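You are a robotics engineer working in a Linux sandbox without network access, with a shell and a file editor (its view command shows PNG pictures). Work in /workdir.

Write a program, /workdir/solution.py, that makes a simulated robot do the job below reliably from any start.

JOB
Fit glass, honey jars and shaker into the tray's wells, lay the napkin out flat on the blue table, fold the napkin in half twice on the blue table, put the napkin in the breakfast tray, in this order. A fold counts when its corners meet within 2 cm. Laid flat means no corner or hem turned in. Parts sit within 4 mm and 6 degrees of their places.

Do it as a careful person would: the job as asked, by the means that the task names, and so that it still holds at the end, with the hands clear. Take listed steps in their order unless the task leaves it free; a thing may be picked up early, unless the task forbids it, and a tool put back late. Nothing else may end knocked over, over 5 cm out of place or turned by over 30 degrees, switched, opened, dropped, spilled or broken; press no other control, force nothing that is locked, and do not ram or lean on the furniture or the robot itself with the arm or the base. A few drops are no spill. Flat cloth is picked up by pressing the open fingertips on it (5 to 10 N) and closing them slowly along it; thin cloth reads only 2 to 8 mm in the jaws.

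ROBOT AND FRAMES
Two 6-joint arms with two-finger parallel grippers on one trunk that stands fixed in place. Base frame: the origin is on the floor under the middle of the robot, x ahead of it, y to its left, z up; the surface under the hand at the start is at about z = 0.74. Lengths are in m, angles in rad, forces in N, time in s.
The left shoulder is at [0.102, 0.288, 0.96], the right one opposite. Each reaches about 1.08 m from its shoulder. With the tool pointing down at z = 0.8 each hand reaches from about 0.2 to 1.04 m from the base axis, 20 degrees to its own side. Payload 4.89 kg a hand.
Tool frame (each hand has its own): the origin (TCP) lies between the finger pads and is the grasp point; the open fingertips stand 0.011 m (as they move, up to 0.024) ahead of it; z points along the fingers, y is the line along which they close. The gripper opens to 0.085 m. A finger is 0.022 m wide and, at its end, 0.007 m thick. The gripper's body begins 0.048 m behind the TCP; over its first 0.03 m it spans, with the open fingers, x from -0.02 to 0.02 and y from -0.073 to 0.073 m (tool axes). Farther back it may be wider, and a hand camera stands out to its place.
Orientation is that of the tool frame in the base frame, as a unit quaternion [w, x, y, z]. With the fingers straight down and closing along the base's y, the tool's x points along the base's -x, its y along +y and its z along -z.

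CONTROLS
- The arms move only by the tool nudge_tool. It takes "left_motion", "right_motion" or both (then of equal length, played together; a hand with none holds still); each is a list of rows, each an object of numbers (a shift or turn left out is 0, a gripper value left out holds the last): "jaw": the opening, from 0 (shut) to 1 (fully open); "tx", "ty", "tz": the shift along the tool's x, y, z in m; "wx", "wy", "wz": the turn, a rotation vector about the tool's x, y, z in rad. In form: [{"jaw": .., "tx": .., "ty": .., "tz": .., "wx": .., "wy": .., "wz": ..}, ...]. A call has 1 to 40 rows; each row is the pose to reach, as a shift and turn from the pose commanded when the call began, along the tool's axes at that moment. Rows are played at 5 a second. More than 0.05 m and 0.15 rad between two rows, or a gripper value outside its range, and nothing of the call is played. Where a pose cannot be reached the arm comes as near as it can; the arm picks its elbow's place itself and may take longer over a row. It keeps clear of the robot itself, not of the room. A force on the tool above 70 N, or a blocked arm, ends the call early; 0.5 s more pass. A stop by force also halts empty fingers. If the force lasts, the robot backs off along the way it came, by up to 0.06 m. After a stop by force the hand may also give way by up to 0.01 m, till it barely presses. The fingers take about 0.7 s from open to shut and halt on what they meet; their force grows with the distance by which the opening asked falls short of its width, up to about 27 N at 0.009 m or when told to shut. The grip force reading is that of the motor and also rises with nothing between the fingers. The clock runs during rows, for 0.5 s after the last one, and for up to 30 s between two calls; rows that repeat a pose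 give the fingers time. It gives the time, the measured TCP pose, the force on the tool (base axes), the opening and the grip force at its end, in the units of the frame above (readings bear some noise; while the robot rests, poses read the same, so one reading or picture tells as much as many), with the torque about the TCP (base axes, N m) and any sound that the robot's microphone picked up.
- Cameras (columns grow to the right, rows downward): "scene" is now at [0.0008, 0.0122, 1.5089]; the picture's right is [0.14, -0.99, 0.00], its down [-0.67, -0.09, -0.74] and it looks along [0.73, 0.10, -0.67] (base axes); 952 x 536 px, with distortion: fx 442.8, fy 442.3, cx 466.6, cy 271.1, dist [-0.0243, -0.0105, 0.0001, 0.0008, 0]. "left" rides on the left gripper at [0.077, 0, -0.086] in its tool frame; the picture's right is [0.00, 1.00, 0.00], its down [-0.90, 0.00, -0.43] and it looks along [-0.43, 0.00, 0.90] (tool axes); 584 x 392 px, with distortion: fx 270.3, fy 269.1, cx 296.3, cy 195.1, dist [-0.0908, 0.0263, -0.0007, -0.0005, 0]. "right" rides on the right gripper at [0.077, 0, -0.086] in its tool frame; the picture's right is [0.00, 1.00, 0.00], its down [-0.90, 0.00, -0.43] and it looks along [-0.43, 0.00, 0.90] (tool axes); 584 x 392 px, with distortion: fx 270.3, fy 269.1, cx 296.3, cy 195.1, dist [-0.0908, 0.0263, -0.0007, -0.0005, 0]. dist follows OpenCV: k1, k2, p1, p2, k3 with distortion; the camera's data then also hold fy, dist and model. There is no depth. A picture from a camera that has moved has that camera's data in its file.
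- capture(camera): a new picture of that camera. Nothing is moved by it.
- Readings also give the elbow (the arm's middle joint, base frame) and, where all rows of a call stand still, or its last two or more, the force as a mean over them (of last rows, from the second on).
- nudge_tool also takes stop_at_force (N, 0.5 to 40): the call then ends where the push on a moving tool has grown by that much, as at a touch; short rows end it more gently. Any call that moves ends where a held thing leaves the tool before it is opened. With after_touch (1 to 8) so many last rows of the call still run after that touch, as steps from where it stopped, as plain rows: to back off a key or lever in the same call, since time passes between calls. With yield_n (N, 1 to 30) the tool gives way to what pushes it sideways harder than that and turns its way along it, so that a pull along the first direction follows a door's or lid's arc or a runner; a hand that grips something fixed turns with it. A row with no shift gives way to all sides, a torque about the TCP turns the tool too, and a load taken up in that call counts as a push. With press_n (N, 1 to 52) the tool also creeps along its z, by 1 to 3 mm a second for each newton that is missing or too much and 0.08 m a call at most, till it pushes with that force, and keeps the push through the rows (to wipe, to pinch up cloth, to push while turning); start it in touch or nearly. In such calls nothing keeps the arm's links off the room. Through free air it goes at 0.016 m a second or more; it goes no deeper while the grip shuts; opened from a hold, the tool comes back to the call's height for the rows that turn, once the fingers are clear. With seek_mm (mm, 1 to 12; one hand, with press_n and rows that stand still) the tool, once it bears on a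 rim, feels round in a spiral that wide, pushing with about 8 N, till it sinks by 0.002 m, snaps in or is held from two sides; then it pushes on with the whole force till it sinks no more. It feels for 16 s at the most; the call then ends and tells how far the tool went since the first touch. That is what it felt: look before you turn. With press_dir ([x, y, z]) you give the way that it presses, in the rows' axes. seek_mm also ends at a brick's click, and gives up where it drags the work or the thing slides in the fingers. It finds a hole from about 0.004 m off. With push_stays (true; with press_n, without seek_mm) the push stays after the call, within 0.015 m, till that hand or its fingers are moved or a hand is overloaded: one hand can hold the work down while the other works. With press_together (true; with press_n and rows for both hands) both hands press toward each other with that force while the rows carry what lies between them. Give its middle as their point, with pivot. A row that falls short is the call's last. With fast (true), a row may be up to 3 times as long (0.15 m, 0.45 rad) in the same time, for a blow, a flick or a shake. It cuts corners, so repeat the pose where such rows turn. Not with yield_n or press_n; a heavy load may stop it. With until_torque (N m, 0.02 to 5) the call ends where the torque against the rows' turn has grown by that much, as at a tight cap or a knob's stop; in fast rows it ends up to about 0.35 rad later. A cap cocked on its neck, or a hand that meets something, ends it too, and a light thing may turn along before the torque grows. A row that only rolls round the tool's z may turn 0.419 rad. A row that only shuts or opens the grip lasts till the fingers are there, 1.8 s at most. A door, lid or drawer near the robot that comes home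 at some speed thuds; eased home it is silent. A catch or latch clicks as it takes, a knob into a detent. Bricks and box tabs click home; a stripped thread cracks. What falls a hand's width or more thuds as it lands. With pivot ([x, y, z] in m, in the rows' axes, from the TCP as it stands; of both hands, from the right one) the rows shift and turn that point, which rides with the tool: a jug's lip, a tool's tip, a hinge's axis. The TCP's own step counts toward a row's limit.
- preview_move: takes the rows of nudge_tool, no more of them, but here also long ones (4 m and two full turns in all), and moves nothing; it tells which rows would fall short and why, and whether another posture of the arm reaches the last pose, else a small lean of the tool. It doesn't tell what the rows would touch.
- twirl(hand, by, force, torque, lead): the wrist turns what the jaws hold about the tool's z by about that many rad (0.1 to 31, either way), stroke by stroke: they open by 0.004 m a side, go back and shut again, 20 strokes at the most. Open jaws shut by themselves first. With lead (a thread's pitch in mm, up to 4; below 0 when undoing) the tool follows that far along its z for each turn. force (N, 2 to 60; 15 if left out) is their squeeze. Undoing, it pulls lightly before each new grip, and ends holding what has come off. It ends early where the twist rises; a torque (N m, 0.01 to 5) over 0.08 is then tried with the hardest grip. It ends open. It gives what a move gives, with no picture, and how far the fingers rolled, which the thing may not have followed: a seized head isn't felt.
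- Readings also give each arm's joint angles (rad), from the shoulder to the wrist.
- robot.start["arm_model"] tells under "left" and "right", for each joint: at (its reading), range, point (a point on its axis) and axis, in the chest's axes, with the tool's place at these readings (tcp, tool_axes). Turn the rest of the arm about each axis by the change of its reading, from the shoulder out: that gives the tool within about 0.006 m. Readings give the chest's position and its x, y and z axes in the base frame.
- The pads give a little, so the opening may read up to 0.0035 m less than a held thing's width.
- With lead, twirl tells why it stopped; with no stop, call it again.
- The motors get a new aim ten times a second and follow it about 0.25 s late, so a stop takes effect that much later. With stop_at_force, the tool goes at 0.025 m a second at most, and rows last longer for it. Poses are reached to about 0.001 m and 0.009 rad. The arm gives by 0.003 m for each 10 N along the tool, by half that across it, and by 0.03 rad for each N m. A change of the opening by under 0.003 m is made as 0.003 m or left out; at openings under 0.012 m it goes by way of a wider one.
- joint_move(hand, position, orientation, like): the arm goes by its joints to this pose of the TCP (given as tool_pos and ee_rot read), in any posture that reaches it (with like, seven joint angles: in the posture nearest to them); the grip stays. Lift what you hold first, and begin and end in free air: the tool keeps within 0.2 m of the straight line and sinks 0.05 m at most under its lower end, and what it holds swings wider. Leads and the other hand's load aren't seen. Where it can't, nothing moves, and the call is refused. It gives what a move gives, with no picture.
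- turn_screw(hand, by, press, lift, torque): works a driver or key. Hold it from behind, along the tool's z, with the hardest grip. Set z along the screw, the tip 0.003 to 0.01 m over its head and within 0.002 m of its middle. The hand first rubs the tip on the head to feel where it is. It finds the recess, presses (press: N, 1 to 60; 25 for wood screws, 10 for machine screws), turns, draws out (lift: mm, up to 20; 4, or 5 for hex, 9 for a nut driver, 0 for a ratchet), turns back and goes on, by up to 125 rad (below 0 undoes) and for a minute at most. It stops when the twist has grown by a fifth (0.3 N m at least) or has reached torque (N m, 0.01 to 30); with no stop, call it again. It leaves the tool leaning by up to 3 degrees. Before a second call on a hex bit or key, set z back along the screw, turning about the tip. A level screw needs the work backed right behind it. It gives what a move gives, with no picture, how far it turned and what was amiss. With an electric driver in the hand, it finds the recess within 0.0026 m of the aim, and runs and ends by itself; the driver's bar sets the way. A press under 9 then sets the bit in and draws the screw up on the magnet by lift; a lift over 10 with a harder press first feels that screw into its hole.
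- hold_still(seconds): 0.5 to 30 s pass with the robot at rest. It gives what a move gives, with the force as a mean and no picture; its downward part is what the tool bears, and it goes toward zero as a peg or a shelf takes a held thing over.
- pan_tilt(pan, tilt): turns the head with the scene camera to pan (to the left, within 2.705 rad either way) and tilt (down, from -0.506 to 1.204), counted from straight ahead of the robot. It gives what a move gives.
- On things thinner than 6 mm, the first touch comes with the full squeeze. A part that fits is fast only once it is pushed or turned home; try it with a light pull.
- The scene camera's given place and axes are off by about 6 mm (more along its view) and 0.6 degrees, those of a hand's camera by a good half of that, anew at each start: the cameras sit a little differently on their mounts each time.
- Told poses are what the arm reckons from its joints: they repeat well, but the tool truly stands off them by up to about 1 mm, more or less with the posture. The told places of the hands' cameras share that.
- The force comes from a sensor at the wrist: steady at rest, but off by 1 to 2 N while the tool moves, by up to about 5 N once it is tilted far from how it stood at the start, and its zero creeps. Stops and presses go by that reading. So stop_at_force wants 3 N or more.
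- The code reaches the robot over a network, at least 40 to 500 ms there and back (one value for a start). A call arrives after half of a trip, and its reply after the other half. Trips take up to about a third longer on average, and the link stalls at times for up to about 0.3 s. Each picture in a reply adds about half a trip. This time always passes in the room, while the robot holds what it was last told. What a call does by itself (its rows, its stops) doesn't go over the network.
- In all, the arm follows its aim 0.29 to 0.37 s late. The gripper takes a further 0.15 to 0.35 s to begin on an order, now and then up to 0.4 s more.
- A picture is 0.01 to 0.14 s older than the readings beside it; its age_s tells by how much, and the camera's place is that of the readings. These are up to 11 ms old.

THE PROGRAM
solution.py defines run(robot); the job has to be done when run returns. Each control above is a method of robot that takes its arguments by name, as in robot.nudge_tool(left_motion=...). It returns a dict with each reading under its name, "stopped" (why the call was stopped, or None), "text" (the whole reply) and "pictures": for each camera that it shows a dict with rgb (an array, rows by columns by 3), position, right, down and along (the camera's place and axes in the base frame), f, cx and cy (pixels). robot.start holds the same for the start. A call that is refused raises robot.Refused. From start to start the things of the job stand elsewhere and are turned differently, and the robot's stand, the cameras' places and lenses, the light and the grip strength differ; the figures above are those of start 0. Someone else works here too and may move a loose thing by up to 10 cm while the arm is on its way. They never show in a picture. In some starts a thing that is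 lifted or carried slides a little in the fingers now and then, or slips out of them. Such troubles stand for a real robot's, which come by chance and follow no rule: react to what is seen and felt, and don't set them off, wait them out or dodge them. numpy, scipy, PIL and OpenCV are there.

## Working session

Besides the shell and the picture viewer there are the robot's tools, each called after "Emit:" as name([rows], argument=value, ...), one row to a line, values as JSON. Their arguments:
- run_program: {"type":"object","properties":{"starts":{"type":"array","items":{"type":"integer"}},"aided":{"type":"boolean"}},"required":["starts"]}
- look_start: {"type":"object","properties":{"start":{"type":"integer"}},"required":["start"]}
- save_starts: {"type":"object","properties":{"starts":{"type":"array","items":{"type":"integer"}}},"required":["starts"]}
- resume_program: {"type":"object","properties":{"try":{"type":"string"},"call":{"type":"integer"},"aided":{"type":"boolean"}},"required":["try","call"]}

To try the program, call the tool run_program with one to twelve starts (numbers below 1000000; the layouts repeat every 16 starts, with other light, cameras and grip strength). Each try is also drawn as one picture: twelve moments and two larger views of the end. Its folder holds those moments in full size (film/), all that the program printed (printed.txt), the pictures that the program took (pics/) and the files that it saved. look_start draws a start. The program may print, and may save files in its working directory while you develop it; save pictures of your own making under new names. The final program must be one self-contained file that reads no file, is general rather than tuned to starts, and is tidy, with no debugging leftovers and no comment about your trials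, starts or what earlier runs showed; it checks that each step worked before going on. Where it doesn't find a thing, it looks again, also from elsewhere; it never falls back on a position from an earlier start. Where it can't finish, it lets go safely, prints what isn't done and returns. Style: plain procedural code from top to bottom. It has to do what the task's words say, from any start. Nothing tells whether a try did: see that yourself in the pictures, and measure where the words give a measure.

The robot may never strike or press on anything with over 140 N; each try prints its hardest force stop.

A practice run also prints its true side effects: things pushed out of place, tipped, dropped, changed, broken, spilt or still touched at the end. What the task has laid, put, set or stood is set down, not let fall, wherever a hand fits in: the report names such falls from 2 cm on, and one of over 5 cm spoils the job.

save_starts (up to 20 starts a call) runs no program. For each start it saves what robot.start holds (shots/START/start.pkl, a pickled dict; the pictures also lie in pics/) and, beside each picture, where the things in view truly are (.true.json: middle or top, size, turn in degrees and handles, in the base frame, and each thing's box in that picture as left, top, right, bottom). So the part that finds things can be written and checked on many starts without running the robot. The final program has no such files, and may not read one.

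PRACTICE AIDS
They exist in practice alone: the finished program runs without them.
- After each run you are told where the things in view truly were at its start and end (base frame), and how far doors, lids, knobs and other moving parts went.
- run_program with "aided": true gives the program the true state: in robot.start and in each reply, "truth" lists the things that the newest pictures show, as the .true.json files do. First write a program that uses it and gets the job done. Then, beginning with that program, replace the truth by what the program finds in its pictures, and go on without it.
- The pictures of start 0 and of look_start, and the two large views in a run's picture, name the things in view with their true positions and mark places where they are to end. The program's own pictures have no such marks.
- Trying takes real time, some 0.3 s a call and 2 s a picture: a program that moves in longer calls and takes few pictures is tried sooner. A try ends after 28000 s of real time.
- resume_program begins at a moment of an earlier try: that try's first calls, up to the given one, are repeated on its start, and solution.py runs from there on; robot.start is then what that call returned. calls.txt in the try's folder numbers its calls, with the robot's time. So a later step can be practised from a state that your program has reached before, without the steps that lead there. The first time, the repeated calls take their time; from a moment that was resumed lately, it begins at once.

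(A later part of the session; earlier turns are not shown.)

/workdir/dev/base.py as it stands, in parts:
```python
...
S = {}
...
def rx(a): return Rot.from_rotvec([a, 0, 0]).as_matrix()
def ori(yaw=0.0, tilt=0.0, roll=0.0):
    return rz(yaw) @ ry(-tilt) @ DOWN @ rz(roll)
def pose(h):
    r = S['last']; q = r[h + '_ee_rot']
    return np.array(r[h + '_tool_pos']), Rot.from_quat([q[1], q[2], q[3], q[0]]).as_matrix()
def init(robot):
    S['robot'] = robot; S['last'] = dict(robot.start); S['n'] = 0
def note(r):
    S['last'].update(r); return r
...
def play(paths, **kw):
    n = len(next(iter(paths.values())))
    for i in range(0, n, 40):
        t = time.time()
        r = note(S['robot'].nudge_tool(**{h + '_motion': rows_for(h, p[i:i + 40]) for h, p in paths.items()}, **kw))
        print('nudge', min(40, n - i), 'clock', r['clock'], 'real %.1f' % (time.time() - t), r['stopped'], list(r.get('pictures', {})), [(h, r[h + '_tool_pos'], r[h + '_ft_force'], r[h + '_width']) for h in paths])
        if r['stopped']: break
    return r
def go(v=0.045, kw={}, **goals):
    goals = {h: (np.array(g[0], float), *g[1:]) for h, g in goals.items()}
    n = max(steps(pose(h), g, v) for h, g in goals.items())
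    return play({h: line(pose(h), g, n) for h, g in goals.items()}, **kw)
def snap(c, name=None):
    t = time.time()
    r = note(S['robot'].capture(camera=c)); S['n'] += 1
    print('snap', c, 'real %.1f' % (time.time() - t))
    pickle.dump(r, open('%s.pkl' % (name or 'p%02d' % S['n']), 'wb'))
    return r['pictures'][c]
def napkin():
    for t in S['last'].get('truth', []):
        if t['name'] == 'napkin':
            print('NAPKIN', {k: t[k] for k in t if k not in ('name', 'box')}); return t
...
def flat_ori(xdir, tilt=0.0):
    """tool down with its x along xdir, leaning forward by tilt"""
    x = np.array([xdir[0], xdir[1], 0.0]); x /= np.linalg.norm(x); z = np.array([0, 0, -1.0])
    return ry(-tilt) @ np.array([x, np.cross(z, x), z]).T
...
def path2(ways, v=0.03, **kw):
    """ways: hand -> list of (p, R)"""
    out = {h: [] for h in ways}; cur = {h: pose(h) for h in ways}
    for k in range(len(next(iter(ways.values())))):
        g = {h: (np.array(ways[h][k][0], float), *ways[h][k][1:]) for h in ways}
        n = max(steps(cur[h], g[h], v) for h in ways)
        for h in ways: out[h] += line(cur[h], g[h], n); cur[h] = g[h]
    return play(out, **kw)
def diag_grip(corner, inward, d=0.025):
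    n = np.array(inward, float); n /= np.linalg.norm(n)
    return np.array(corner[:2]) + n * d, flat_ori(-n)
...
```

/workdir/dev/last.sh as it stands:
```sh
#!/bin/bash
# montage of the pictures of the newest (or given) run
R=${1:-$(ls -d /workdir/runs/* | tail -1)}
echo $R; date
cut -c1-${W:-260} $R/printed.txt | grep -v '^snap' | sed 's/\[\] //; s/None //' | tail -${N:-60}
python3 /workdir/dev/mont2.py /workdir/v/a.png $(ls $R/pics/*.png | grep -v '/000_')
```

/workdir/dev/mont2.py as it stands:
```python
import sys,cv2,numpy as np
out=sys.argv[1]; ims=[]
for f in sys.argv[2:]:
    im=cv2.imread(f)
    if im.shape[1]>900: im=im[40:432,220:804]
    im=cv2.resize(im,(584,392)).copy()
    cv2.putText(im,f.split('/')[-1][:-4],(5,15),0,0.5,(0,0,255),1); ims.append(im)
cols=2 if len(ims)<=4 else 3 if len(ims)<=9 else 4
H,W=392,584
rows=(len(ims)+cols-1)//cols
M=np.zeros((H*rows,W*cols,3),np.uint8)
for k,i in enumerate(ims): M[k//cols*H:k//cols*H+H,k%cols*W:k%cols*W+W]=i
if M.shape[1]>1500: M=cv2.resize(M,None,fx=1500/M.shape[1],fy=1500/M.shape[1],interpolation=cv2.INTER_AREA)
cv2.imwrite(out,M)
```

Emit:
run_program(starts=[0], aided=true)

```text
start 0: the program ran to its end; ended at 22 s after 20 calls; force stops 0; side effects: none; picture: runs/007_start0/film.png
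truly, at the start (base frame, m): breakfast tray middle [0.878, 0.423, 0.755], turned -180.0 degrees; juice glass middle [0.939, 0.218, 0.783], turned -108.0 degrees; honey jar middle [0.807, 0.239, 0.77], turned -107.0 degrees; honey jar middle [0.906, 0.116, 0.77], turned -121.0 degrees; salt shaker middle [0.81, 0.12, 0.773], turned -73.0 degrees; napkin middle [0.823, -0.12, 0.759], its own corners [[0.855, -0.084, 0.74], [0.915, -0.179, 0.743], [0.846, -0.227, 0.741], [0.706, -0.003, 0.742]], 25% lying open; blue table top [0.89, 0.1, 0.74], turned 0.0 degrees; breakfast tray top [0.84, 0.423, 0.746], turned -180.0 degrees; back right burner knob middle [0.522, 0.836, 0.869], turned to 0.0 degrees (shut 0.0, open 180.0)
truly, at the end (base frame, m): breakfast tray middle [0.878, 0.423, 0.755], turned -180.0 degrees; juice glass middle [0.939, 0.218, 0.783], turned -108.0 degrees; honey jar middle [0.807, 0.239, 0.77], turned -107.0 degrees; honey jar middle [0.906, 0.116, 0.77], turned -121.0 degrees; salt shaker middle [0.81, 0.12, 0.773], turned -73.0 degrees; napkin middle [0.822, -0.119, 0.758], its own corners [[0.855, -0.084, 0.74], [0.915, -0.179, 0.743], [0.847, -0.227, 0.741], [0.695, -0.003, 0.742]], 26% lying open; blue table top [0.89, 0.1, 0.74], turned 0.0 degrees
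truly, parts that move: back right burner knob turns from 0 (shut) to 180 (open) degrees: 0 at the start, 0 to 0 on the way, 0 at the end
7 (left hand): the arm was blocked (forearm on something outside); the commanded pose is now the measured one [] [('left', [0.6866, 0.0652, 0.7753], [-0.9, -1.2, -0.2], 0.0852)]
nudge 3 clock 8.0 real 1.6 None [] [('right', [0.7114, -0.032, 0.7688], [-0.3, -0.3, -0.1], 0.0405)]
   W right z 0.7691 F [0.28 0.3  0.12] T [ 0.053 -0.01  -0.02 ] ydir_z 0.0028 xdir_z -0.0003 w 0.0405 0.0
nudge 4 clock 10.6 real 1.8 None [] [('right', [0.7123, -0.0316, 0.764], [-1.5, -0.8, 7.8], 0.0408)]
   W right z 0.764 F [ 0.37  0.92 -4.48] T [ 0.051  0.    -0.02 ] ydir_z -0.0013 xdir_z 0.0015 w 0.0408 1.4
snap left real 0.8
nudge 1 clock 12.0 real 2.0 None [] [('right', [0.7131, -0.0316, 0.7647], [-0.4, 1.1, 7.5], 0.0333)]
   W right z 0.7647 F [ 0.37  0.92 -4.48] T [ 0.025 -0.025  0.01 ] ydir_z -0.0028 xdir_z 0.0003 w 0.0333 1.1
snap left real 1.2
nudge 1 clock 13.4 real 2.0 None [] [('right', [0.7123, -0.0317, 0.7654], [0.0, -0.9, 7.8], 0.0255)]
   W right z 0.7654 F [ 0.37  0.91 -4.48] T [-0.053 -0.041  0.   ] ydir_z -0.0041 xdir_z 0.0018 w 0.0255 1.0
snap left real 0.8
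nudge 1 clock 14.9 real 2.0 None [] [('right', [0.7124, -0.032, 0.7658], [0.1, 0.8, 5.6], 0.0189)]
   W right z 0.7658 F [ 0.37  0.9  -4.49] T [ 0.031 -0.055  0.01 ] ydir_z -0.0069 xdir_z 0.0021 w 0.0189 0.7
snap left real 0.7
nudge 1 clock 16.3 real 2.0 None [] [('right', [0.7135, -0.0315, 0.7661], [-0.2, -0.5, 7.8], 0.0123)]
   W right z 0.7661 F [ 0.37  0.92 -4.48] T [ 0.016 -0.027  0.03 ] ydir_z -0.0028 xdir_z 0.0003 w 0.0123 1.8
snap left real 0.8
nudge 1 clock 18.4 real 2.8 None [] [('right', [0.7127, -0.0315, 0.7659], [0.0, -0.8, 7.7], 0.0057)]
   W right z 0.7659 F [ 0.37  0.89 -4.49] T [ 0.051 -0.051  0.02 ] ydir_z -0.0084 xdir_z 0.0008 w 0.0057 0.6
snap left real 1.3
nudge 1 clock 20.2 real 2.6 None [] [('right', [0.7126, -0.0319, 0.7656], [0.3, 1.0, 5.7], 0.0)]
   W right z 0.7656 F [ 0.36  0.91 -4.48] T [ 0.022 -0.057  0.02 ] ydir_z -0.0044 xdir_z -0.0010 w 0.0 17.0
snap left real 0.8
nudge 2 clock 21.4 real 1.7 None [] [('right', [0.7116, -0.0322, 0.7963], [-0.4, 0.2, -1.4], 0.0)]
snap left real 0.8
   W right z 0.7963 F [ 0.36  0.93 -4.48] T [0.047 0.02  0.02 ] ydir_z 0.0000 xdir_z 0.0000 w 0.0 17.1
NAPKIN {'centre': [0.822, -0.119, 0.758], 'corners': [[0.695, -0.003, 0.742], [0.671, -0.081, 0.757], [0.847, -0.227, 0.741], [0.938, -0.103, 0.744]], 'top_z': 0.797, 'own_corners': [[0.855, -0.084, 0.74], [0.915, -0.179, 0.743], [0.847, -0.227, 0.741], [0.695, -0.003, 0.742]], 'lies_open': 0.26}
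```

```bash
cd /workdir; W=200 dev/last.sh
```

```text
/workdir/runs/007_start0
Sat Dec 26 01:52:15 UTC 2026
nudge 14 clock 3.6 real 1.9 [('right', [0.7122, -0.0321, 0.8597], [0.1, -0.6, 0.1], 0.0405), ('left', [0.7, 0.2503, 0.9501], [-0.9, -0.2, -0.3], 0.0852)]
nudge 7 clock 6.6 real 1.5 stopped in row 7 (left hand): the arm was blocked (forearm on something outside); the commanded pose is now the measured one [('left', [0.6866, 0.0652, 0.7753], [-0.9, -1
nudge 3 clock 8.0 real 1.6 [('right', [0.7114, -0.032, 0.7688], [-0.3, -0.3, -0.1], 0.0405)]
   W right z 0.7691 F [0.28 0.3  0.12] T [ 0.053 -0.01  -0.02 ] ydir_z 0.0028 xdir_z -0.0003 w 0.0405 0.0
nudge 4 clock 10.6 real 1.8 [('right', [0.7123, -0.0316, 0.764], [-1.5, -0.8, 7.8], 0.0408)]
   W right z 0.764 F [ 0.37  0.92 -4.48] T [ 0.051  0.    -0.02 ] ydir_z -0.0013 xdir_z 0.0015 w 0.0408 1.4
nudge 1 clock 12.0 real 2.0 [('right', [0.7131, -0.0316, 0.7647], [-0.4, 1.1, 7.5], 0.0333)]
   W right z 0.7647 F [ 0.37  0.92 -4.48] T [ 0.025 -0.025  0.01 ] ydir_z -0.0028 xdir_z 0.0003 w 0.0333 1.1
nudge 1 clock 13.4 real 2.0 [('right', [0.7123, -0.0317, 0.7654], [0.0, -0.9, 7.8], 0.0255)]
   W right z 0.7654 F [ 0.37  0.91 -4.48] T [-0.053 -0.041  0.   ] ydir_z -0.0041 xdir_z 0.0018 w 0.0255 1.0
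nudge 1 clock 14.9 real 2.0 [('right', [0.7124, -0.032, 0.7658], [0.1, 0.8, 5.6], 0.0189)]
   W right z 0.7658 F [ 0.37  0.9  -4.49] T [ 0.031 -0.055  0.01 ] ydir_z -0.0069 xdir_z 0.0021 w 0.0189 0.7
nudge 1 clock 16.3 real 2.0 [('right', [0.7135, -0.0315, 0.7661], [-0.2, -0.5, 7.8], 0.0123)]
   W right z 0.7661 F [ 0.37  0.92 -4.48] T [ 0.016 -0.027  0.03 ] ydir_z -0.0028 xdir_z 0.0003 w 0.0123 1.8
nudge 1 clock 18.4 real 2.8 [('right', [0.7127, -0.0315, 0.7659], [0.0, -0.8, 7.7], 0.0057)]
   W right z 0.7659 F [ 0.37  0.89 -4.49] T [ 0.051 -0.051  0.02 ] ydir_z -0.0084 xdir_z 0.0008 w 0.0057 0.6
nudge 1 clock 20.2 real 2.6 [('right', [0.7126, -0.0319, 0.7656], [0.3, 1.0, 5.7], 0.0)]
   W right z 0.7656 F [ 0.36  0.91 -4.48] T [ 0.022 -0.057  0.02 ] ydir_z -0.0044 xdir_z -0.0010 w 0.0 17.0
nudge 2 clock 21.4 real 1.7 [('right', [0.7116, -0.0322, 0.7963], [-0.4, 0.2, -1.4], 0.0)]
   W right z 0.7963 F [ 0.36  0.93 -4.48] T [0.047 0.02  0.02 ] ydir_z 0.0000 xdir_z 0.0000 w 0.0 17.1
NAPKIN {'centre': [0.822, -0.119, 0.758], 'corners': [[0.695, -0.003, 0.742], [0.671, -0.081, 0.757], [0.847, -0.227, 0.741], [0.938, -0.103, 0.744]], 'top_z': 0.797, 'own_corners': [[0.855, -0.084, 0
```

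View /workdir/v/a.png

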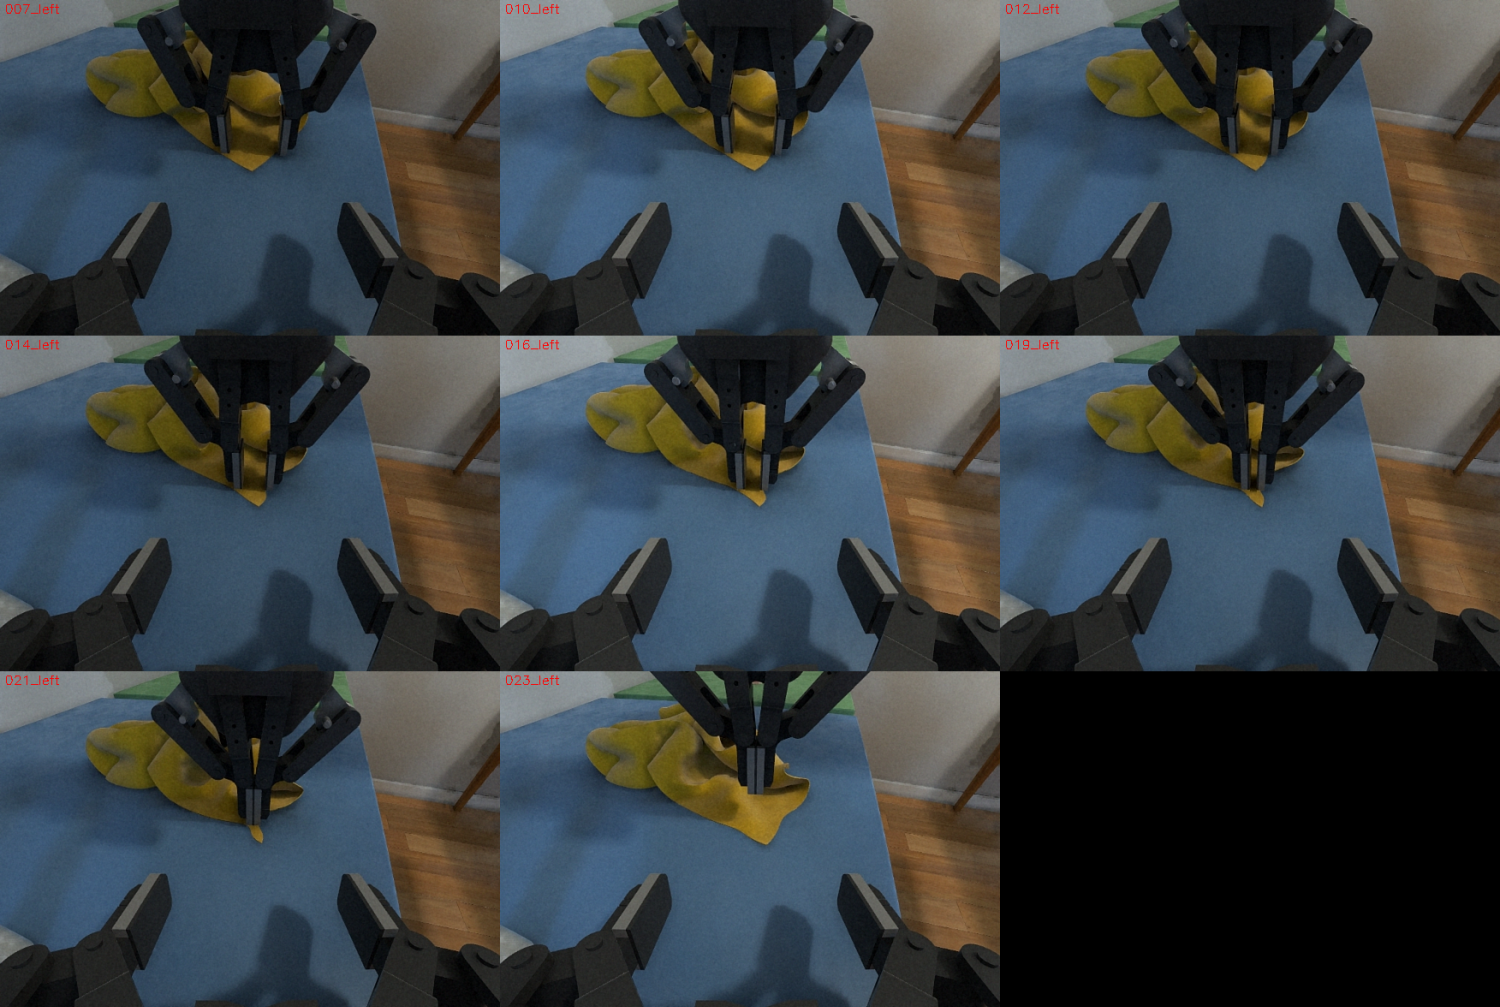

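```bash
cd /workdir; python3 -c "
import cv2,numpy as np,glob
fs=sorted(f for f in glob.glob('runs/007_start0/pics/*left.png') if '000_' not in f)
ims=[cv2.resize(cv2.convertScaleAbs(cv2.imread(f)[120:210,240:360],alpha=1.7),None,fx=3.5,fy=3.5,interpolation=cv2.INTER_CUBIC) for f in fs]
cv2.imwrite('v/a.png',np.vstack([np.hstack(ims[:4]),np.hstack(ims[4:])]))"
```

```text
(no output)
```

View /workdir/v/a.png

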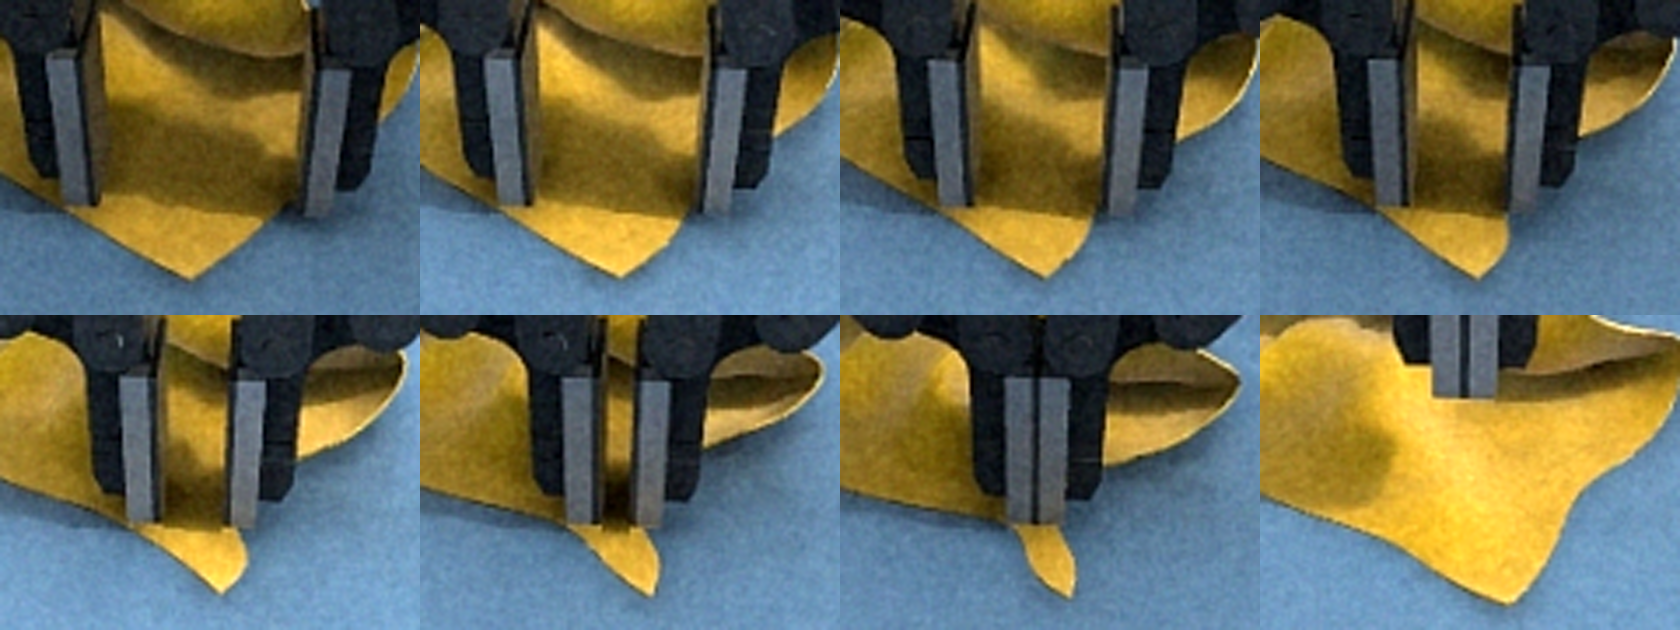

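```bash
cd /workdir; cat > dev/e5.py <<'EOF'
def run(robot):
    init(robot)
    R = rx(1.0) @ flat_ori([0, -1])
    go(v=0.03, right=([0.75, -0.08, 1.33], R), left=([0.72, 0.22, 1.1], rx(-1.0) @ flat_ori([0, -1])))
    note(robot.hold_still(seconds=2))
    snap('left'); napkin(); snap('scene'); snap('right')
    print(S['last']['text'])
    go(left=([0.70, 0.10, 1.03], rx(-1.2) @ flat_ori([0, -1])))
    snap('left'); napkin()
    print(S['last']['text'])
EOF
cat dev/base.py dev/e5.py > solution.py
```

```text
(no output)
```

Emit:
resume_program(try="003_start0", call=16, aided=true)

```text
start 0: the program ran to its end; ended at 33 s after 7 calls; force stops 0; side effects: napkin is still touched; picture: runs/008_start0/film.png
truly, at the start (base frame, m): breakfast tray middle [0.878, 0.423, 0.755], turned -180.0 degrees; juice glass middle [0.939, 0.218, 0.783], turned -108.0 degrees; honey jar middle [0.807, 0.239, 0.77], turned -107.0 degrees; honey jar middle [0.906, 0.116, 0.77], turned -121.0 degrees; salt shaker middle [0.81, 0.12, 0.773], turned -73.0 degrees; napkin middle [0.823, -0.12, 0.759], its own corners [[0.855, -0.084, 0.74], [0.915, -0.179, 0.743], [0.846, -0.227, 0.741], [0.706, -0.003, 0.742]], 25% lying open; blue table top [0.89, 0.1, 0.74], turned 0.0 degrees; breakfast tray top [0.84, 0.423, 0.746], turned -180.0 degrees; back right burner knob middle [0.522, 0.836, 0.869], turned to 0.0 degrees (shut 0.0, open 180.0)
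truly, at the end (base frame, m): breakfast tray middle [0.878, 0.423, 0.755], turned -180.0 degrees; juice glass middle [0.939, 0.218, 0.783], turned -108.0 degrees; honey jar middle [0.807, 0.239, 0.77], turned -107.0 degrees; honey jar middle [0.906, 0.116, 0.77], turned -121.0 degrees; salt shaker middle [0.81, 0.12, 0.773], turned -73.0 degrees; napkin middle [0.75, -0.055, 1.07], its own corners [[0.729, -0.075, 1.002], [0.806, -0.032, 0.825], [0.738, -0.073, 0.976], [0.75, -0.05, 1.335]], 14% lying open; blue table top [0.89, 0.1, 0.74], turned 0.0 degrees; breakfast tray top [0.84, 0.423, 0.746], turned -180.0 degrees
truly, parts that move: back right burner knob turns from 0 (shut) to 180 (open) degrees: 0 at the start, 0 to 0 on the way, 0 at the end
nudge 22 clock 28.3 real 8.0 None [] [('right', [0.7497, -0.08, 1.3305], [-2.8, 4.9, -5.9], 0.0021), ('left', [0.7209, 0.2197, 1.1002], [-0.4, -1.3, -1.1], 0.0852)]
snap left real 0.8
NAPKIN {'centre': [0.748, -0.056, 1.07], 'corners': [[0.756, 0.025, 0.903], [0.652, -0.02, 0.989], [0.683, -0.129, 0.988], [0.811, -0.106, 0.896]], 'top_z': 1.338, 'own_corners': [[0.729, -0.076, 1.001], [0.802, -0.03, 0.824], [0.738, -0.073, 0.976], [0.75, -0.05, 1.335]], 'lies_open': 0.14}
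snap scene real 1.4
snap right real 1.5
taken
nudge 4 clock 32.8 real 2.4 None [] [('left', [0.6998, 0.0997, 1.0303], [-0.7, -1.3, -1.2], 0.0852)]
snap left real 0.8
NAPKIN {'centre': [0.75, -0.055, 1.07], 'corners': [[0.766, 0.026, 0.903], [0.659, -0.011, 0.987], [0.68, -0.124, 0.989], [0.81, -0.11, 0.896]], 'top_z': 1.338, 'own_corners': [[0.73, -0.074, 1.002], [0.807, -0.032, 0.825], [0.738, -0.072, 0.976], [0.75, -0.051, 1.335]], 'lies_open': 0.14}
taken
```

```bash
cd /workdir; W=300 dev/last.sh | grep -E 'NAP|nudge|angles|elbow|UTC|runs'
```

```text
/workdir/runs/008_start0
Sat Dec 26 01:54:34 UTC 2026
nudge 22 clock 28.3 real 8.0 [('right', [0.7497, -0.08, 1.3305], [-2.8, 4.9, -5.9], 0.0021), ('left', [0.7209, 0.2197, 1.1002], [-0.4, -1.3, -1.1], 0.0852)]
NAPKIN {'centre': [0.748, -0.056, 1.07], 'corners': [[0.756, 0.025, 0.903], [0.652, -0.02, 0.989], [0.683, -0.129, 0.988], [0.811, -0.106, 0.896]], 'top_z': 1.338, 'own_corners': [[0.729, -0.076, 1.001], [0.802, -0.03, 0.824], [0.738, -0.073, 0.976], [0.75, -0.05, 1.335]], 'lies_open': 0.14}
nudge 4 clock 32.8 real 2.4 [('left', [0.6998, 0.0997, 1.0303], [-0.7, -1.3, -1.2], 0.0852)]
NAPKIN {'centre': [0.75, -0.055, 1.07], 'corners': [[0.766, 0.026, 0.903], [0.659, -0.011, 0.987], [0.68, -0.124, 0.989], [0.81, -0.11, 0.896]], 'top_z': 1.338, 'own_corners': [[0.73, -0.074, 1.002], [0.807, -0.032, 0.825], [0.738, -0.072, 0.976], [0.75, -0.051, 1.335]], 'lies_open': 0.14}
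```

View /workdir/v/a.png

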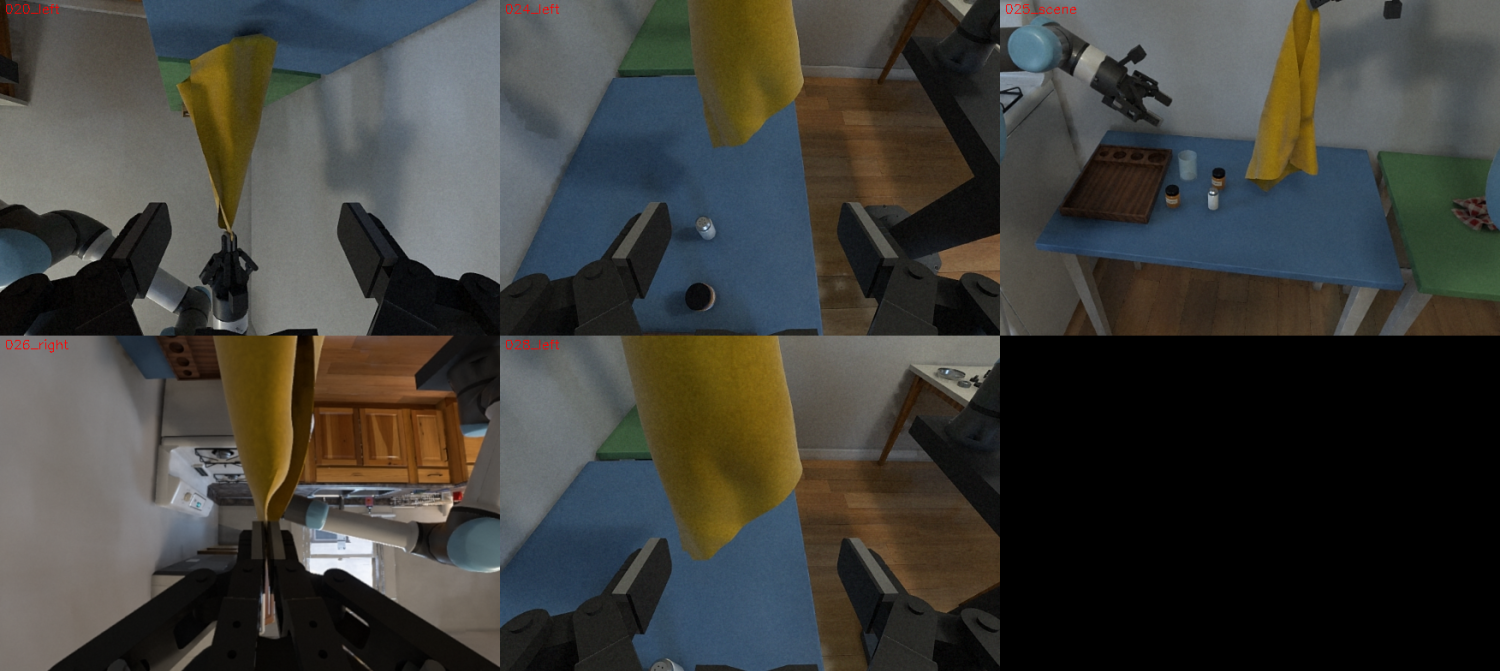

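```bash
cd /workdir; cat >> dev/base.py <<'EOF'
def pinch1(h, xy, R, w=0.035, f=7, z=0.74, js=None, pre=3):
    tip = np.interp(w, [0, 0.02, 0.04, 0.06, 0.085], [0.0245, 0.0245, 0.023, 0.0195, 0.011])
    go(**{h: ([*xy, z + 0.08], R, w / 0.085)})
    go(v=0.03, **{h: ([*xy, z + tip + 0.004], R)})
    play({h: [(*pose(h), w / 0.085)] * pre + [(*pose(h), j / 0.085) for j in js]}, press_n=f)
    wd = S['last'][h + '_width']; print('PINCH', h, np.round(xy, 3), w, f, len(js), '->', wd)
    return wd
EOF
cat > dev/e6.py <<'EOF'
def run(robot):
    init(robot)
    # closing along the AB hem
    e = np.array([0.81, -0.58]); n = np.array([-0.58, -0.81])
    A = np.array([0.706, -0.003])
    pinch1('left', A + e * 0.04 + n * 0.016, flat_ori(-n), w=0.06, js=list(np.linspace(0.056, 0.012, 12)) + [0.006, 0, 0])
    snap('left'); napkin()
    gr = diag_grip([0.846, -0.227], [-0.45, 0.89], 0.020)
    pinch1('right', *gr, w=0.026, js=[0.022, 0.018, 0.014, 0.009, 0.004, 0, 0])
    snap('right'); napkin()
    gl = pose('left')
    RL, RR = flat_ori([0, 1]), flat_ori([-1, -1])
    r = path2(dict(left=[([*gl[0][:2], 0.88], gl[1]), ([0.78, 0.04, 1.15], RL)], right=[([*gr[0], 0.88], gr[1]), ([0.78, -0.19, 1.15], RR)]))
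    snap('scene'); napkin()
EOF
cat dev/base.py dev/e6.py > solution.py
```

```text
(no output)
```

Emit:
run_program(starts=[0], aided=true)

```text
start 0: the program ran to its end; ended at 29 s after 10 calls; force stops 0; side effects: napkin is still touched; picture: runs/009_start0/film.png
truly, at the start (base frame, m): breakfast tray middle [0.878, 0.423, 0.755], turned -180.0 degrees; juice glass middle [0.939, 0.218, 0.783], turned -108.0 degrees; honey jar middle [0.807, 0.239, 0.77], turned -107.0 degrees; honey jar middle [0.906, 0.116, 0.77], turned -121.0 degrees; salt shaker middle [0.81, 0.12, 0.773], turned -73.0 degrees; napkin middle [0.823, -0.12, 0.759], its own corners [[0.855, -0.084, 0.74], [0.915, -0.179, 0.743], [0.846, -0.227, 0.741], [0.706, -0.003, 0.742]], 25% lying open; blue table top [0.89, 0.1, 0.74], turned 0.0 degrees; breakfast tray top [0.84, 0.423, 0.746], turned -180.0 degrees; back right burner knob middle [0.522, 0.836, 0.869], turned to 0.0 degrees (shut 0.0, open 180.0)
truly, at the end (base frame, m): breakfast tray middle [0.878, 0.423, 0.755], turned -180.0 degrees; juice glass middle [0.939, 0.218, 0.783], turned -108.0 degrees; honey jar middle [0.906, 0.116, 0.77], turned -121.0 degrees; salt shaker middle [0.81, 0.12, 0.773], turned -73.0 degrees; napkin middle [0.794, -0.054, 0.963], its own corners [[0.727, 0.109, 0.829], [0.827, -0.21, 0.781], [0.764, -0.206, 1.131], [0.77, 0.049, 1.097]], 13% lying open
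truly, parts that move: back right burner knob turns from 0 (shut) to 180 (open) degrees: 0 at the start, 0 to 0 on the way, 0 at the end
nudge 16 clock 4.1 real 2.1 None [] [('left', [0.7297, -0.0394, 0.82], [0.2, 0.3, 0.2], 0.0603)]
nudge 2 clock 5.2 real 1.0 None [] [('left', [0.7292, -0.0391, 0.7636], [0.0, -0.4, 0.7], 0.0603)]
nudge 18 clock 17.1 real 19.8 None [] [('left', [0.7294, -0.0386, 0.7658], [1.3, -0.3, 6.3], 0.0057)]
PINCH left [ 0.729 -0.039] 0.06 7 15 -> 0.0057
snap left real 1.6
NAPKIN {'centre': [0.82, -0.119, 0.759], 'corners': [[0.726, -0.019, 0.741], [0.67, -0.064, 0.754], [0.848, -0.225, 0.741], [0.938, -0.103, 0.744]], 'top_z': 0.798, 'own_corners': [[0.855, -0.084, 0.74], [0.915, -0.179, 0.743], [0.848, -0.225, 0.741], [0.726, -0.019, 0.741]], 'lies_open': 0.25}
nudge 15 clock 21.2 real 6.0 None [] [('right', [0.8364, -0.2093, 0.8197], [-0.4, -0.3, -0.7], 0.0264)]
nudge 2 clock 22.3 real 2.5 None [] [('right', [0.8378, -0.2087, 0.7681], [-0.2, -0.5, -0.1], 0.0264)]
nudge 10 clock 25.6 real 7.9 None [] [('right', [0.8387, -0.2083, 0.7663], [0.4, -0.4, 6.6], 0.0021)]
PINCH right [ 0.837 -0.209] 0.026 7 7 -> 0.0021
snap right real 0.8
NAPKIN {'centre': [0.82, -0.121, 0.757], 'corners': [[0.726, -0.019, 0.741], [0.671, -0.093, 0.764], [0.848, -0.228, 0.751], [0.931, -0.086, 0.754]], 'top_z': 0.798, 'own_corners': [[0.855, -0.084, 0.74], [0.916, -0.179, 0.743], [0.848, -0.228, 0.751], [0.726, -0.019, 0.741]], 'lies_open': 0.26}
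nudge 14 clock 29.3 real 9.8 None [] [('left', [0.7785, 0.0381, 1.1354], [0.9, -0.5, -0.4], 0.0024), ('right', [0.7804, -0.1902, 1.1453], [-0.1, -0.3, -1.1], 0.0021)]
snap scene real 2.0
NAPKIN {'centre': [0.793, -0.055, 0.963], 'corners': [[0.789, 0.079, 0.839], [0.725, 0.099, 0.828], [0.764, -0.206, 1.131], [0.815, -0.211, 0.78]], 'top_z': 1.134, 'own_corners': [[0.725, 0.099, 0.828], [0.815, -0.211, 0.78], [0.764, -0.206, 1.131], [0.77, 0.049, 1.097]], 'lies_open': 0.13}
```

```bash
cd /workdir; W=300 dev/last.sh | grep -E 'PINCH|UTC|runs'
```

```text
/workdir/runs/009_start0
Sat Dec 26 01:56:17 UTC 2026
PINCH left [ 0.729 -0.039] 0.06 7 15 -> 0.0057
PINCH right [ 0.837 -0.209] 0.026 7 7 -> 0.0021
```

View /workdir/v/a.png

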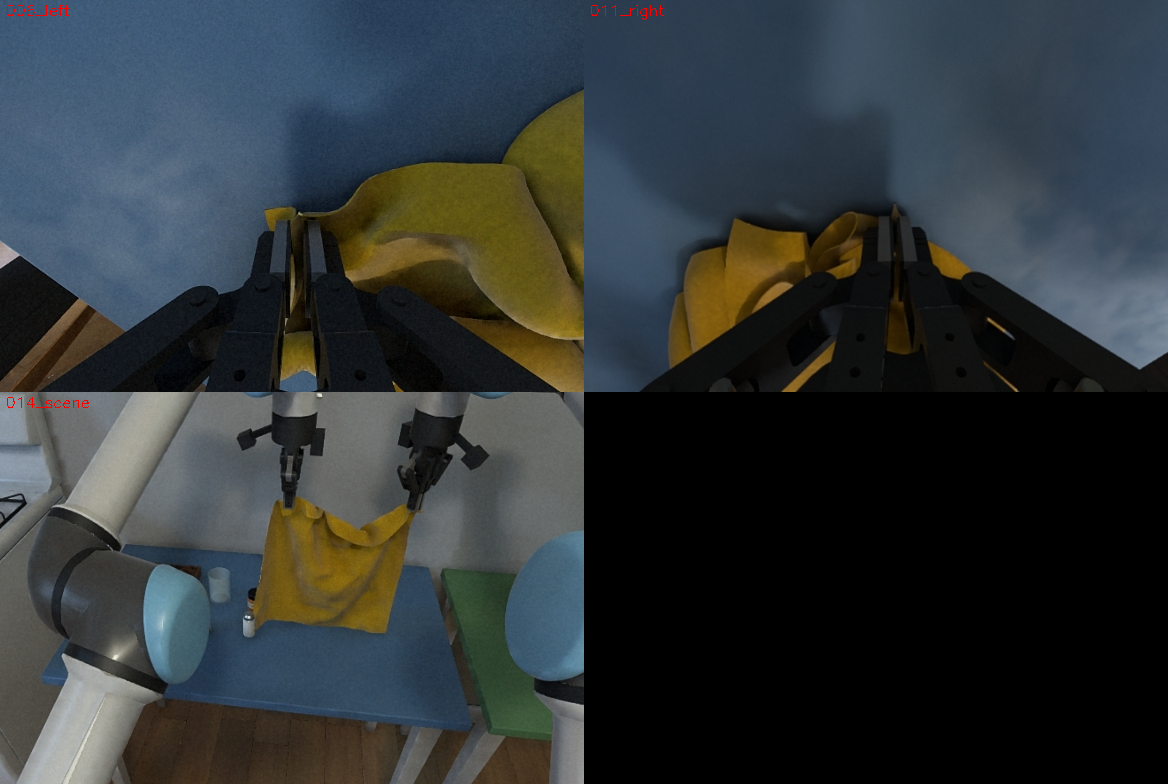

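```bash
cd /workdir; cat >> dev/base.py <<'EOF'
def release(hands, w=0.05, z=None):
    play({h: [(*pose(h), j / 0.085) for j in (w / 2, w)] for h in hands})
    go(v=0.03, **{h: (pose(h)[0] + [0, 0, 0.08], pose(h)[1]) for h in hands})
def overview(y=-0.12):
    go(right=([0.80, y, 1.08], ori(0, 0.0, 0), 1.0), left=([0.62, 0.36, 1.0], ori(), 1.0))
    snap('right'); return napkin()
EOF
cat > dev/e7.py <<'EOF'
def run(robot):
    init(robot)
    t = 0.45
    RL, RR = flat_ori([0, 1], t), flat_ori([-1, -1], t)
    go(v=0.03, left=([0.86, 0.0, 1.13], RL), right=([0.86, -0.26, 1.13], RR))
    for k in range(6):
        go(v=0.01, left=([0.86, 0.01 + 0.005 * k, 1.13], RL), right=([0.86, -0.27 - 0.005 * k, 1.13], RR))
        r = note(robot.hold_still(seconds=0.5)); print('T', round(0.28 + 0.01 * k, 3), r['left_mean force'], r['right_mean force'])
        d = r['right_mean force'][1] - r['left_mean force'][1]
        if k == 0: d0 = d
        if d - d0 > 3: break
    snap('scene'); napkin()
    yl, yr = pose('left')[0][1] - 0.002, pose('right')[0][1] + 0.002
    RL0, RR0 = flat_ori([0, 1]), flat_ori([-1, -1])
    path2(dict(left=[([0.90, yl, 1.13], RL), ([0.64, yl, 0.80], RL0), ([0.625, yl, 0.772], RL0)], right=[([0.90, yr, 1.13], RR), ([0.64, yr, 0.80], RR0), ([0.625, yr, 0.772], RR0)]), v=0.02)
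    snap('scene'); napkin()
    release(['left', 'right'])
    snap('left'); overview()
EOF
cat dev/base.py dev/e7.py > solution.py
```

```text
(no output)
```

Emit:
resume_program(try="009_start0", call=10, aided=true)

```text
start 0: the program ran to its end; ended at 57 s after 21 calls; force stops 0; side effects: none; picture: runs/010_start0/film.png
truly, at the start (base frame, m): breakfast tray middle [0.878, 0.423, 0.755], turned -180.0 degrees; juice glass middle [0.939, 0.218, 0.783], turned -108.0 degrees; honey jar middle [0.807, 0.239, 0.77], turned -107.0 degrees; honey jar middle [0.906, 0.116, 0.77], turned -121.0 degrees; salt shaker middle [0.81, 0.12, 0.773], turned -73.0 degrees; napkin middle [0.823, -0.12, 0.759], its own corners [[0.855, -0.084, 0.74], [0.915, -0.179, 0.743], [0.846, -0.227, 0.741], [0.706, -0.003, 0.742]], 25% lying open; blue table top [0.89, 0.1, 0.74], turned 0.0 degrees; breakfast tray top [0.84, 0.423, 0.746], turned -180.0 degrees; back right burner knob middle [0.522, 0.836, 0.869], turned to 0.0 degrees (shut 0.0, open 180.0)
truly, at the end (base frame, m): breakfast tray middle [0.878, 0.423, 0.755], turned -180.0 degrees; juice glass middle [0.939, 0.218, 0.783], turned -108.0 degrees; honey jar middle [0.807, 0.239, 0.77], turned -107.0 degrees; honey jar middle [0.906, 0.116, 0.77], turned -121.0 degrees; salt shaker middle [0.81, 0.12, 0.773], turned -73.0 degrees; napkin middle [0.741, -0.105, 0.743], its own corners [[0.799, 0.079, 0.741], [0.927, -0.255, 0.741], [0.607, -0.312, 0.747], [0.59, 0.031, 0.739]], 77% lying open; blue table top [0.89, 0.1, 0.74], turned 0.0 degrees; breakfast tray top [0.84, 0.423, 0.746], turned -180.0 degrees
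truly, parts that move: back right burner knob turns from 0 (shut) to 180 (open) degrees: 0 at the start, 0 to 0 on the way, 0 at the end
T 0.29 [0.06, 0.34, 0.73] [0.13, 0.93, -2.61]
nudge 1 clock 36.1 real 3.7 None [] [('left', [0.8597, 0.0195, 1.1298], [-0.2, 0.7, 0.9], 0.0024), ('right', [0.86, -0.2805, 1.1296], [0.1, 1.4, -2.2], 0.0021)]
T 0.3 [-0.16, 0.47, 0.87] [0.1, 1.27, -2.24]
nudge 1 clock 38.1 real 3.1 None [] [('left', [0.8601, 0.0255, 1.1302], [0.0, 0.4, 0.7], 0.0024), ('right', [0.8604, -0.2844, 1.1307], [-0.2, 1.2, -2.9], 0.0021)]
T 0.31 [-0.06, 0.45, 0.64] [-0.2, 1.21, -2.8]
nudge 1 clock 40.0 real 2.5 None [] [('left', [0.8589, 0.0294, 1.1295], [-0.2, 0.5, 0.6], 0.0024), ('right', [0.8593, -0.2908, 1.1294], [0.0, 0.7, -2.3], 0.0021)]
T 0.32 [-0.25, 0.52, 0.76] [-0.05, 0.98, -2.13]
nudge 1 clock 42.0 real 2.9 None [] [('left', [0.8608, 0.0352, 1.1308], [-0.1, 0.1, 0.7], 0.0024), ('right', [0.86, -0.295, 1.1303], [-0.3, 1.5, -2.1], 0.0021)]
T 0.33 [-0.16, 0.11, 0.66] [-0.2, 1.57, -2.34]
snap scene real 1.4
NAPKIN {'centre': [0.883, -0.107, 0.973], 'corners': [[0.884, 0.052, 1.108], [0.831, 0.086, 0.822], [0.852, -0.311, 1.109], [0.883, -0.304, 1.096]], 'top_z': 1.129, 'own_corners': [[0.831, 0.086, 0.822], [0.905, -0.262, 0.774], [0.852, -0.311, 1.109], [0.868, 0.046, 1.092]], 'lies_open': 0.12}
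nudge 27 clock 49.4 real 19.9 None [] [('left', [0.6247, 0.0326, 0.7724], [0.3, -0.1, 0.1], 0.0024), ('right', [0.6254, -0.2937, 0.7719], [0.0, -0.1, -0.5], 0.0021)]
snap scene real 2.1
NAPKIN {'centre': [0.742, -0.106, 0.744], 'corners': [[0.825, 0.094, 0.746], [0.611, 0.043, 0.741], [0.609, -0.31, 0.756], [0.927, -0.255, 0.741]], 'top_z': 0.771, 'own_corners': [[0.799, 0.079, 0.741], [0.927, -0.255, 0.741], [0.609, -0.31, 0.756], [0.611, 0.043, 0.741]], 'lies_open': 0.73}
nudge 2 clock 51.6 real 6.3 None [] [('left', [0.6247, 0.0326, 0.7725], [0.3, 0.2, 0.1], 0.0504), ('right', [0.6254, -0.2937, 0.772], [0.1, -0.2, -0.3], 0.0501)]
nudge 3 clock 52.9 real 4.0 None [] [('left', [0.6243, 0.0328, 0.8524], [0.3, -0.1, -0.1], 0.0504), ('right', [0.6254, -0.2938, 0.8519], [0.3, -0.3, -0.4], 0.0501)]
snap left real 0.9
nudge 12 clock 57.0 real 3.5 None [] [('right', [0.8012, -0.1207, 1.0795], [-0.3, -0.2, -0.6], 0.0849), ('left', [0.6209, 0.3593, 1.0004], [0.8, -0.2, 0.1], 0.0852)]
snap right real 1.1
NAPKIN {'centre': [0.741, -0.105, 0.743], 'corners': [[0.825, 0.094, 0.746], [0.603, 0.051, 0.753], [0.607, -0.312, 0.747], [0.927, -0.255, 0.741]], 'top_z': 0.771, 'own_corners': [[0.799, 0.079, 0.741], [0.927, -0.255, 0.741], [0.607, -0.312, 0.747], [0.59, 0.031, 0.739]], 'lies_open': 0.77}
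```

```bash
cd /workdir; W=300 dev/last.sh | grep -E '^T|UTC|runs'
```

```text
/workdir/runs/010_start0
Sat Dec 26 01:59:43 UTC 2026
T 0.28 [-0.2, 0.5, 0.43] [-0.01, 1.14, -2.33]
T 0.29 [0.06, 0.34, 0.73] [0.13, 0.93, -2.61]
T 0.3 [-0.16, 0.47, 0.87] [0.1, 1.27, -2.24]
T 0.31 [-0.06, 0.45, 0.64] [-0.2, 1.21, -2.8]
T 0.32 [-0.25, 0.52, 0.76] [-0.05, 0.98, -2.13]
T 0.33 [-0.16, 0.11, 0.66] [-0.2, 1.57, -2.34]
```

View /workdir/v/a.png

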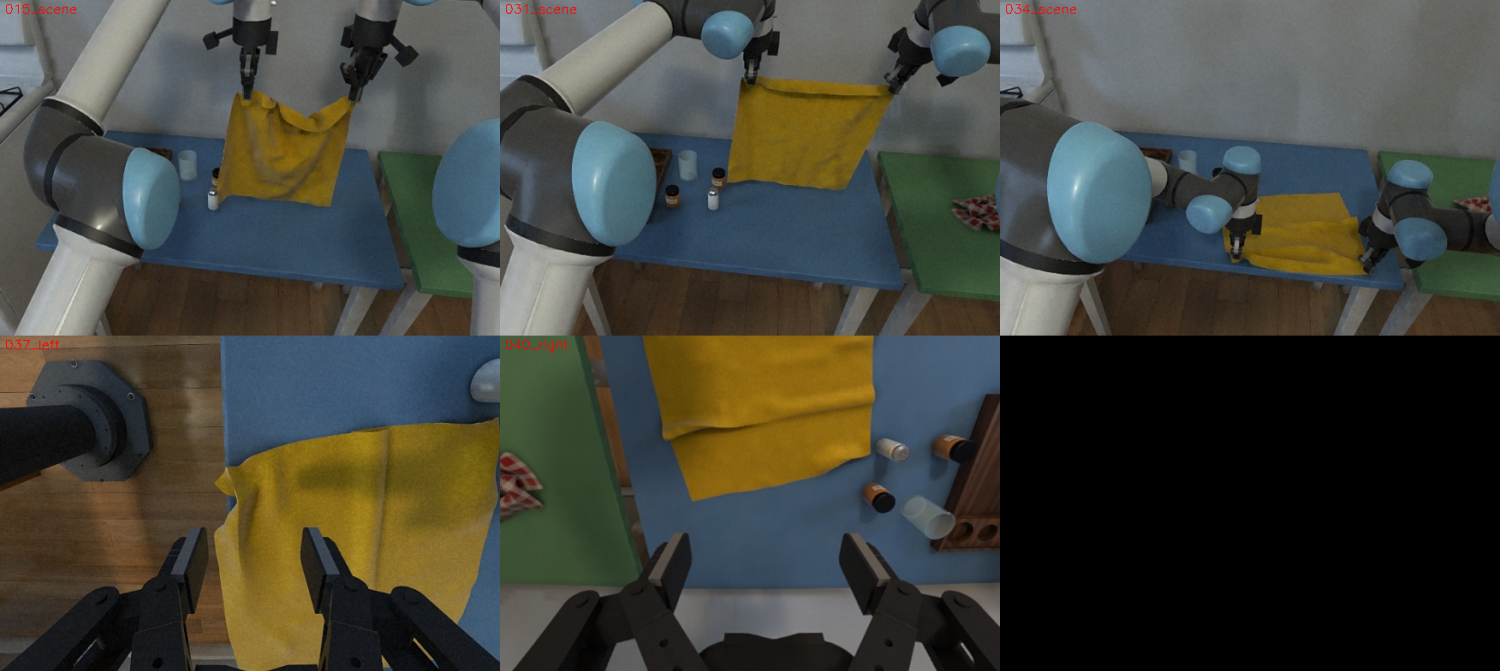

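```bash
cd /workdir; cat runs/010_start0/calls.txt | tr '\n' ';'; cat >> dev/base.py <<'EOF'
def overview(y=-0.14):
    go(right=([0.86, y, 1.08], ori(0, -0.1, 0), 1.0), left=([0.62, 0.36, 1.0], ori(), 1.0))
    snap('right'); return napkin()
EOF
cat > dev/e8.py <<'EOF'
def run(robot):
    init(robot)
    yl, yr = 0.02, -0.30
    def W(x, z, t): return ([x, yl, z], flat_ori([0, 1], t)), ([x, yr, z], flat_ori([-1, -1], t))
    ws = [W(0.53, 1.15, 0), W(0.53, 0.82, 0), W(0.62, 0.79, 0), W(0.80, 0.785, 0.2), W(0.96, 0.775, 0.45)]
    path2(dict(left=[w[0] for w in ws], right=[w[1] for w in ws]), v=0.03)
    snap('scene'); napkin()
    release(['left', 'right'])
    snap('left'); snap('right'); overview()
EOF
cat dev/base.py dev/e8.py > solution.py
```

```text
1 4.1 s nudge_tool;2 5.2 s nudge_tool;3 17.1 s nudge_tool;4 17.4 s capture;5 21.2 s nudge_tool;6 22.3 s nudge_tool;7 25.6 s nudge_tool;8 25.7 s capture;9 29.3 s nudge_tool;10 29.4 s capture;11 30.9 s nudge_tool;12 32.1 s nudge_tool;13 33.1 s hold_still;14 34.1 s nudge_tool;15 35.2 s hold_still;16 36.1 s nudge_tool;17 37.1 s hold_still;18 38.1 s nudge_tool;19 39.1 s hold_still;20 40.0 s nudge_tool;21 41.1 s hold_still;22 42.0 s nudge_tool;23 43.1 s hold_still;24 43.2 s capture;25 49.4 s nudge_tool;26 49.4 s capture;27 51.6 s nudge_tool;28 52.9 s nudge_tool;29 53.0 s capture;30 57.0 s nudge_tool;31 57.1 s capture;
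```

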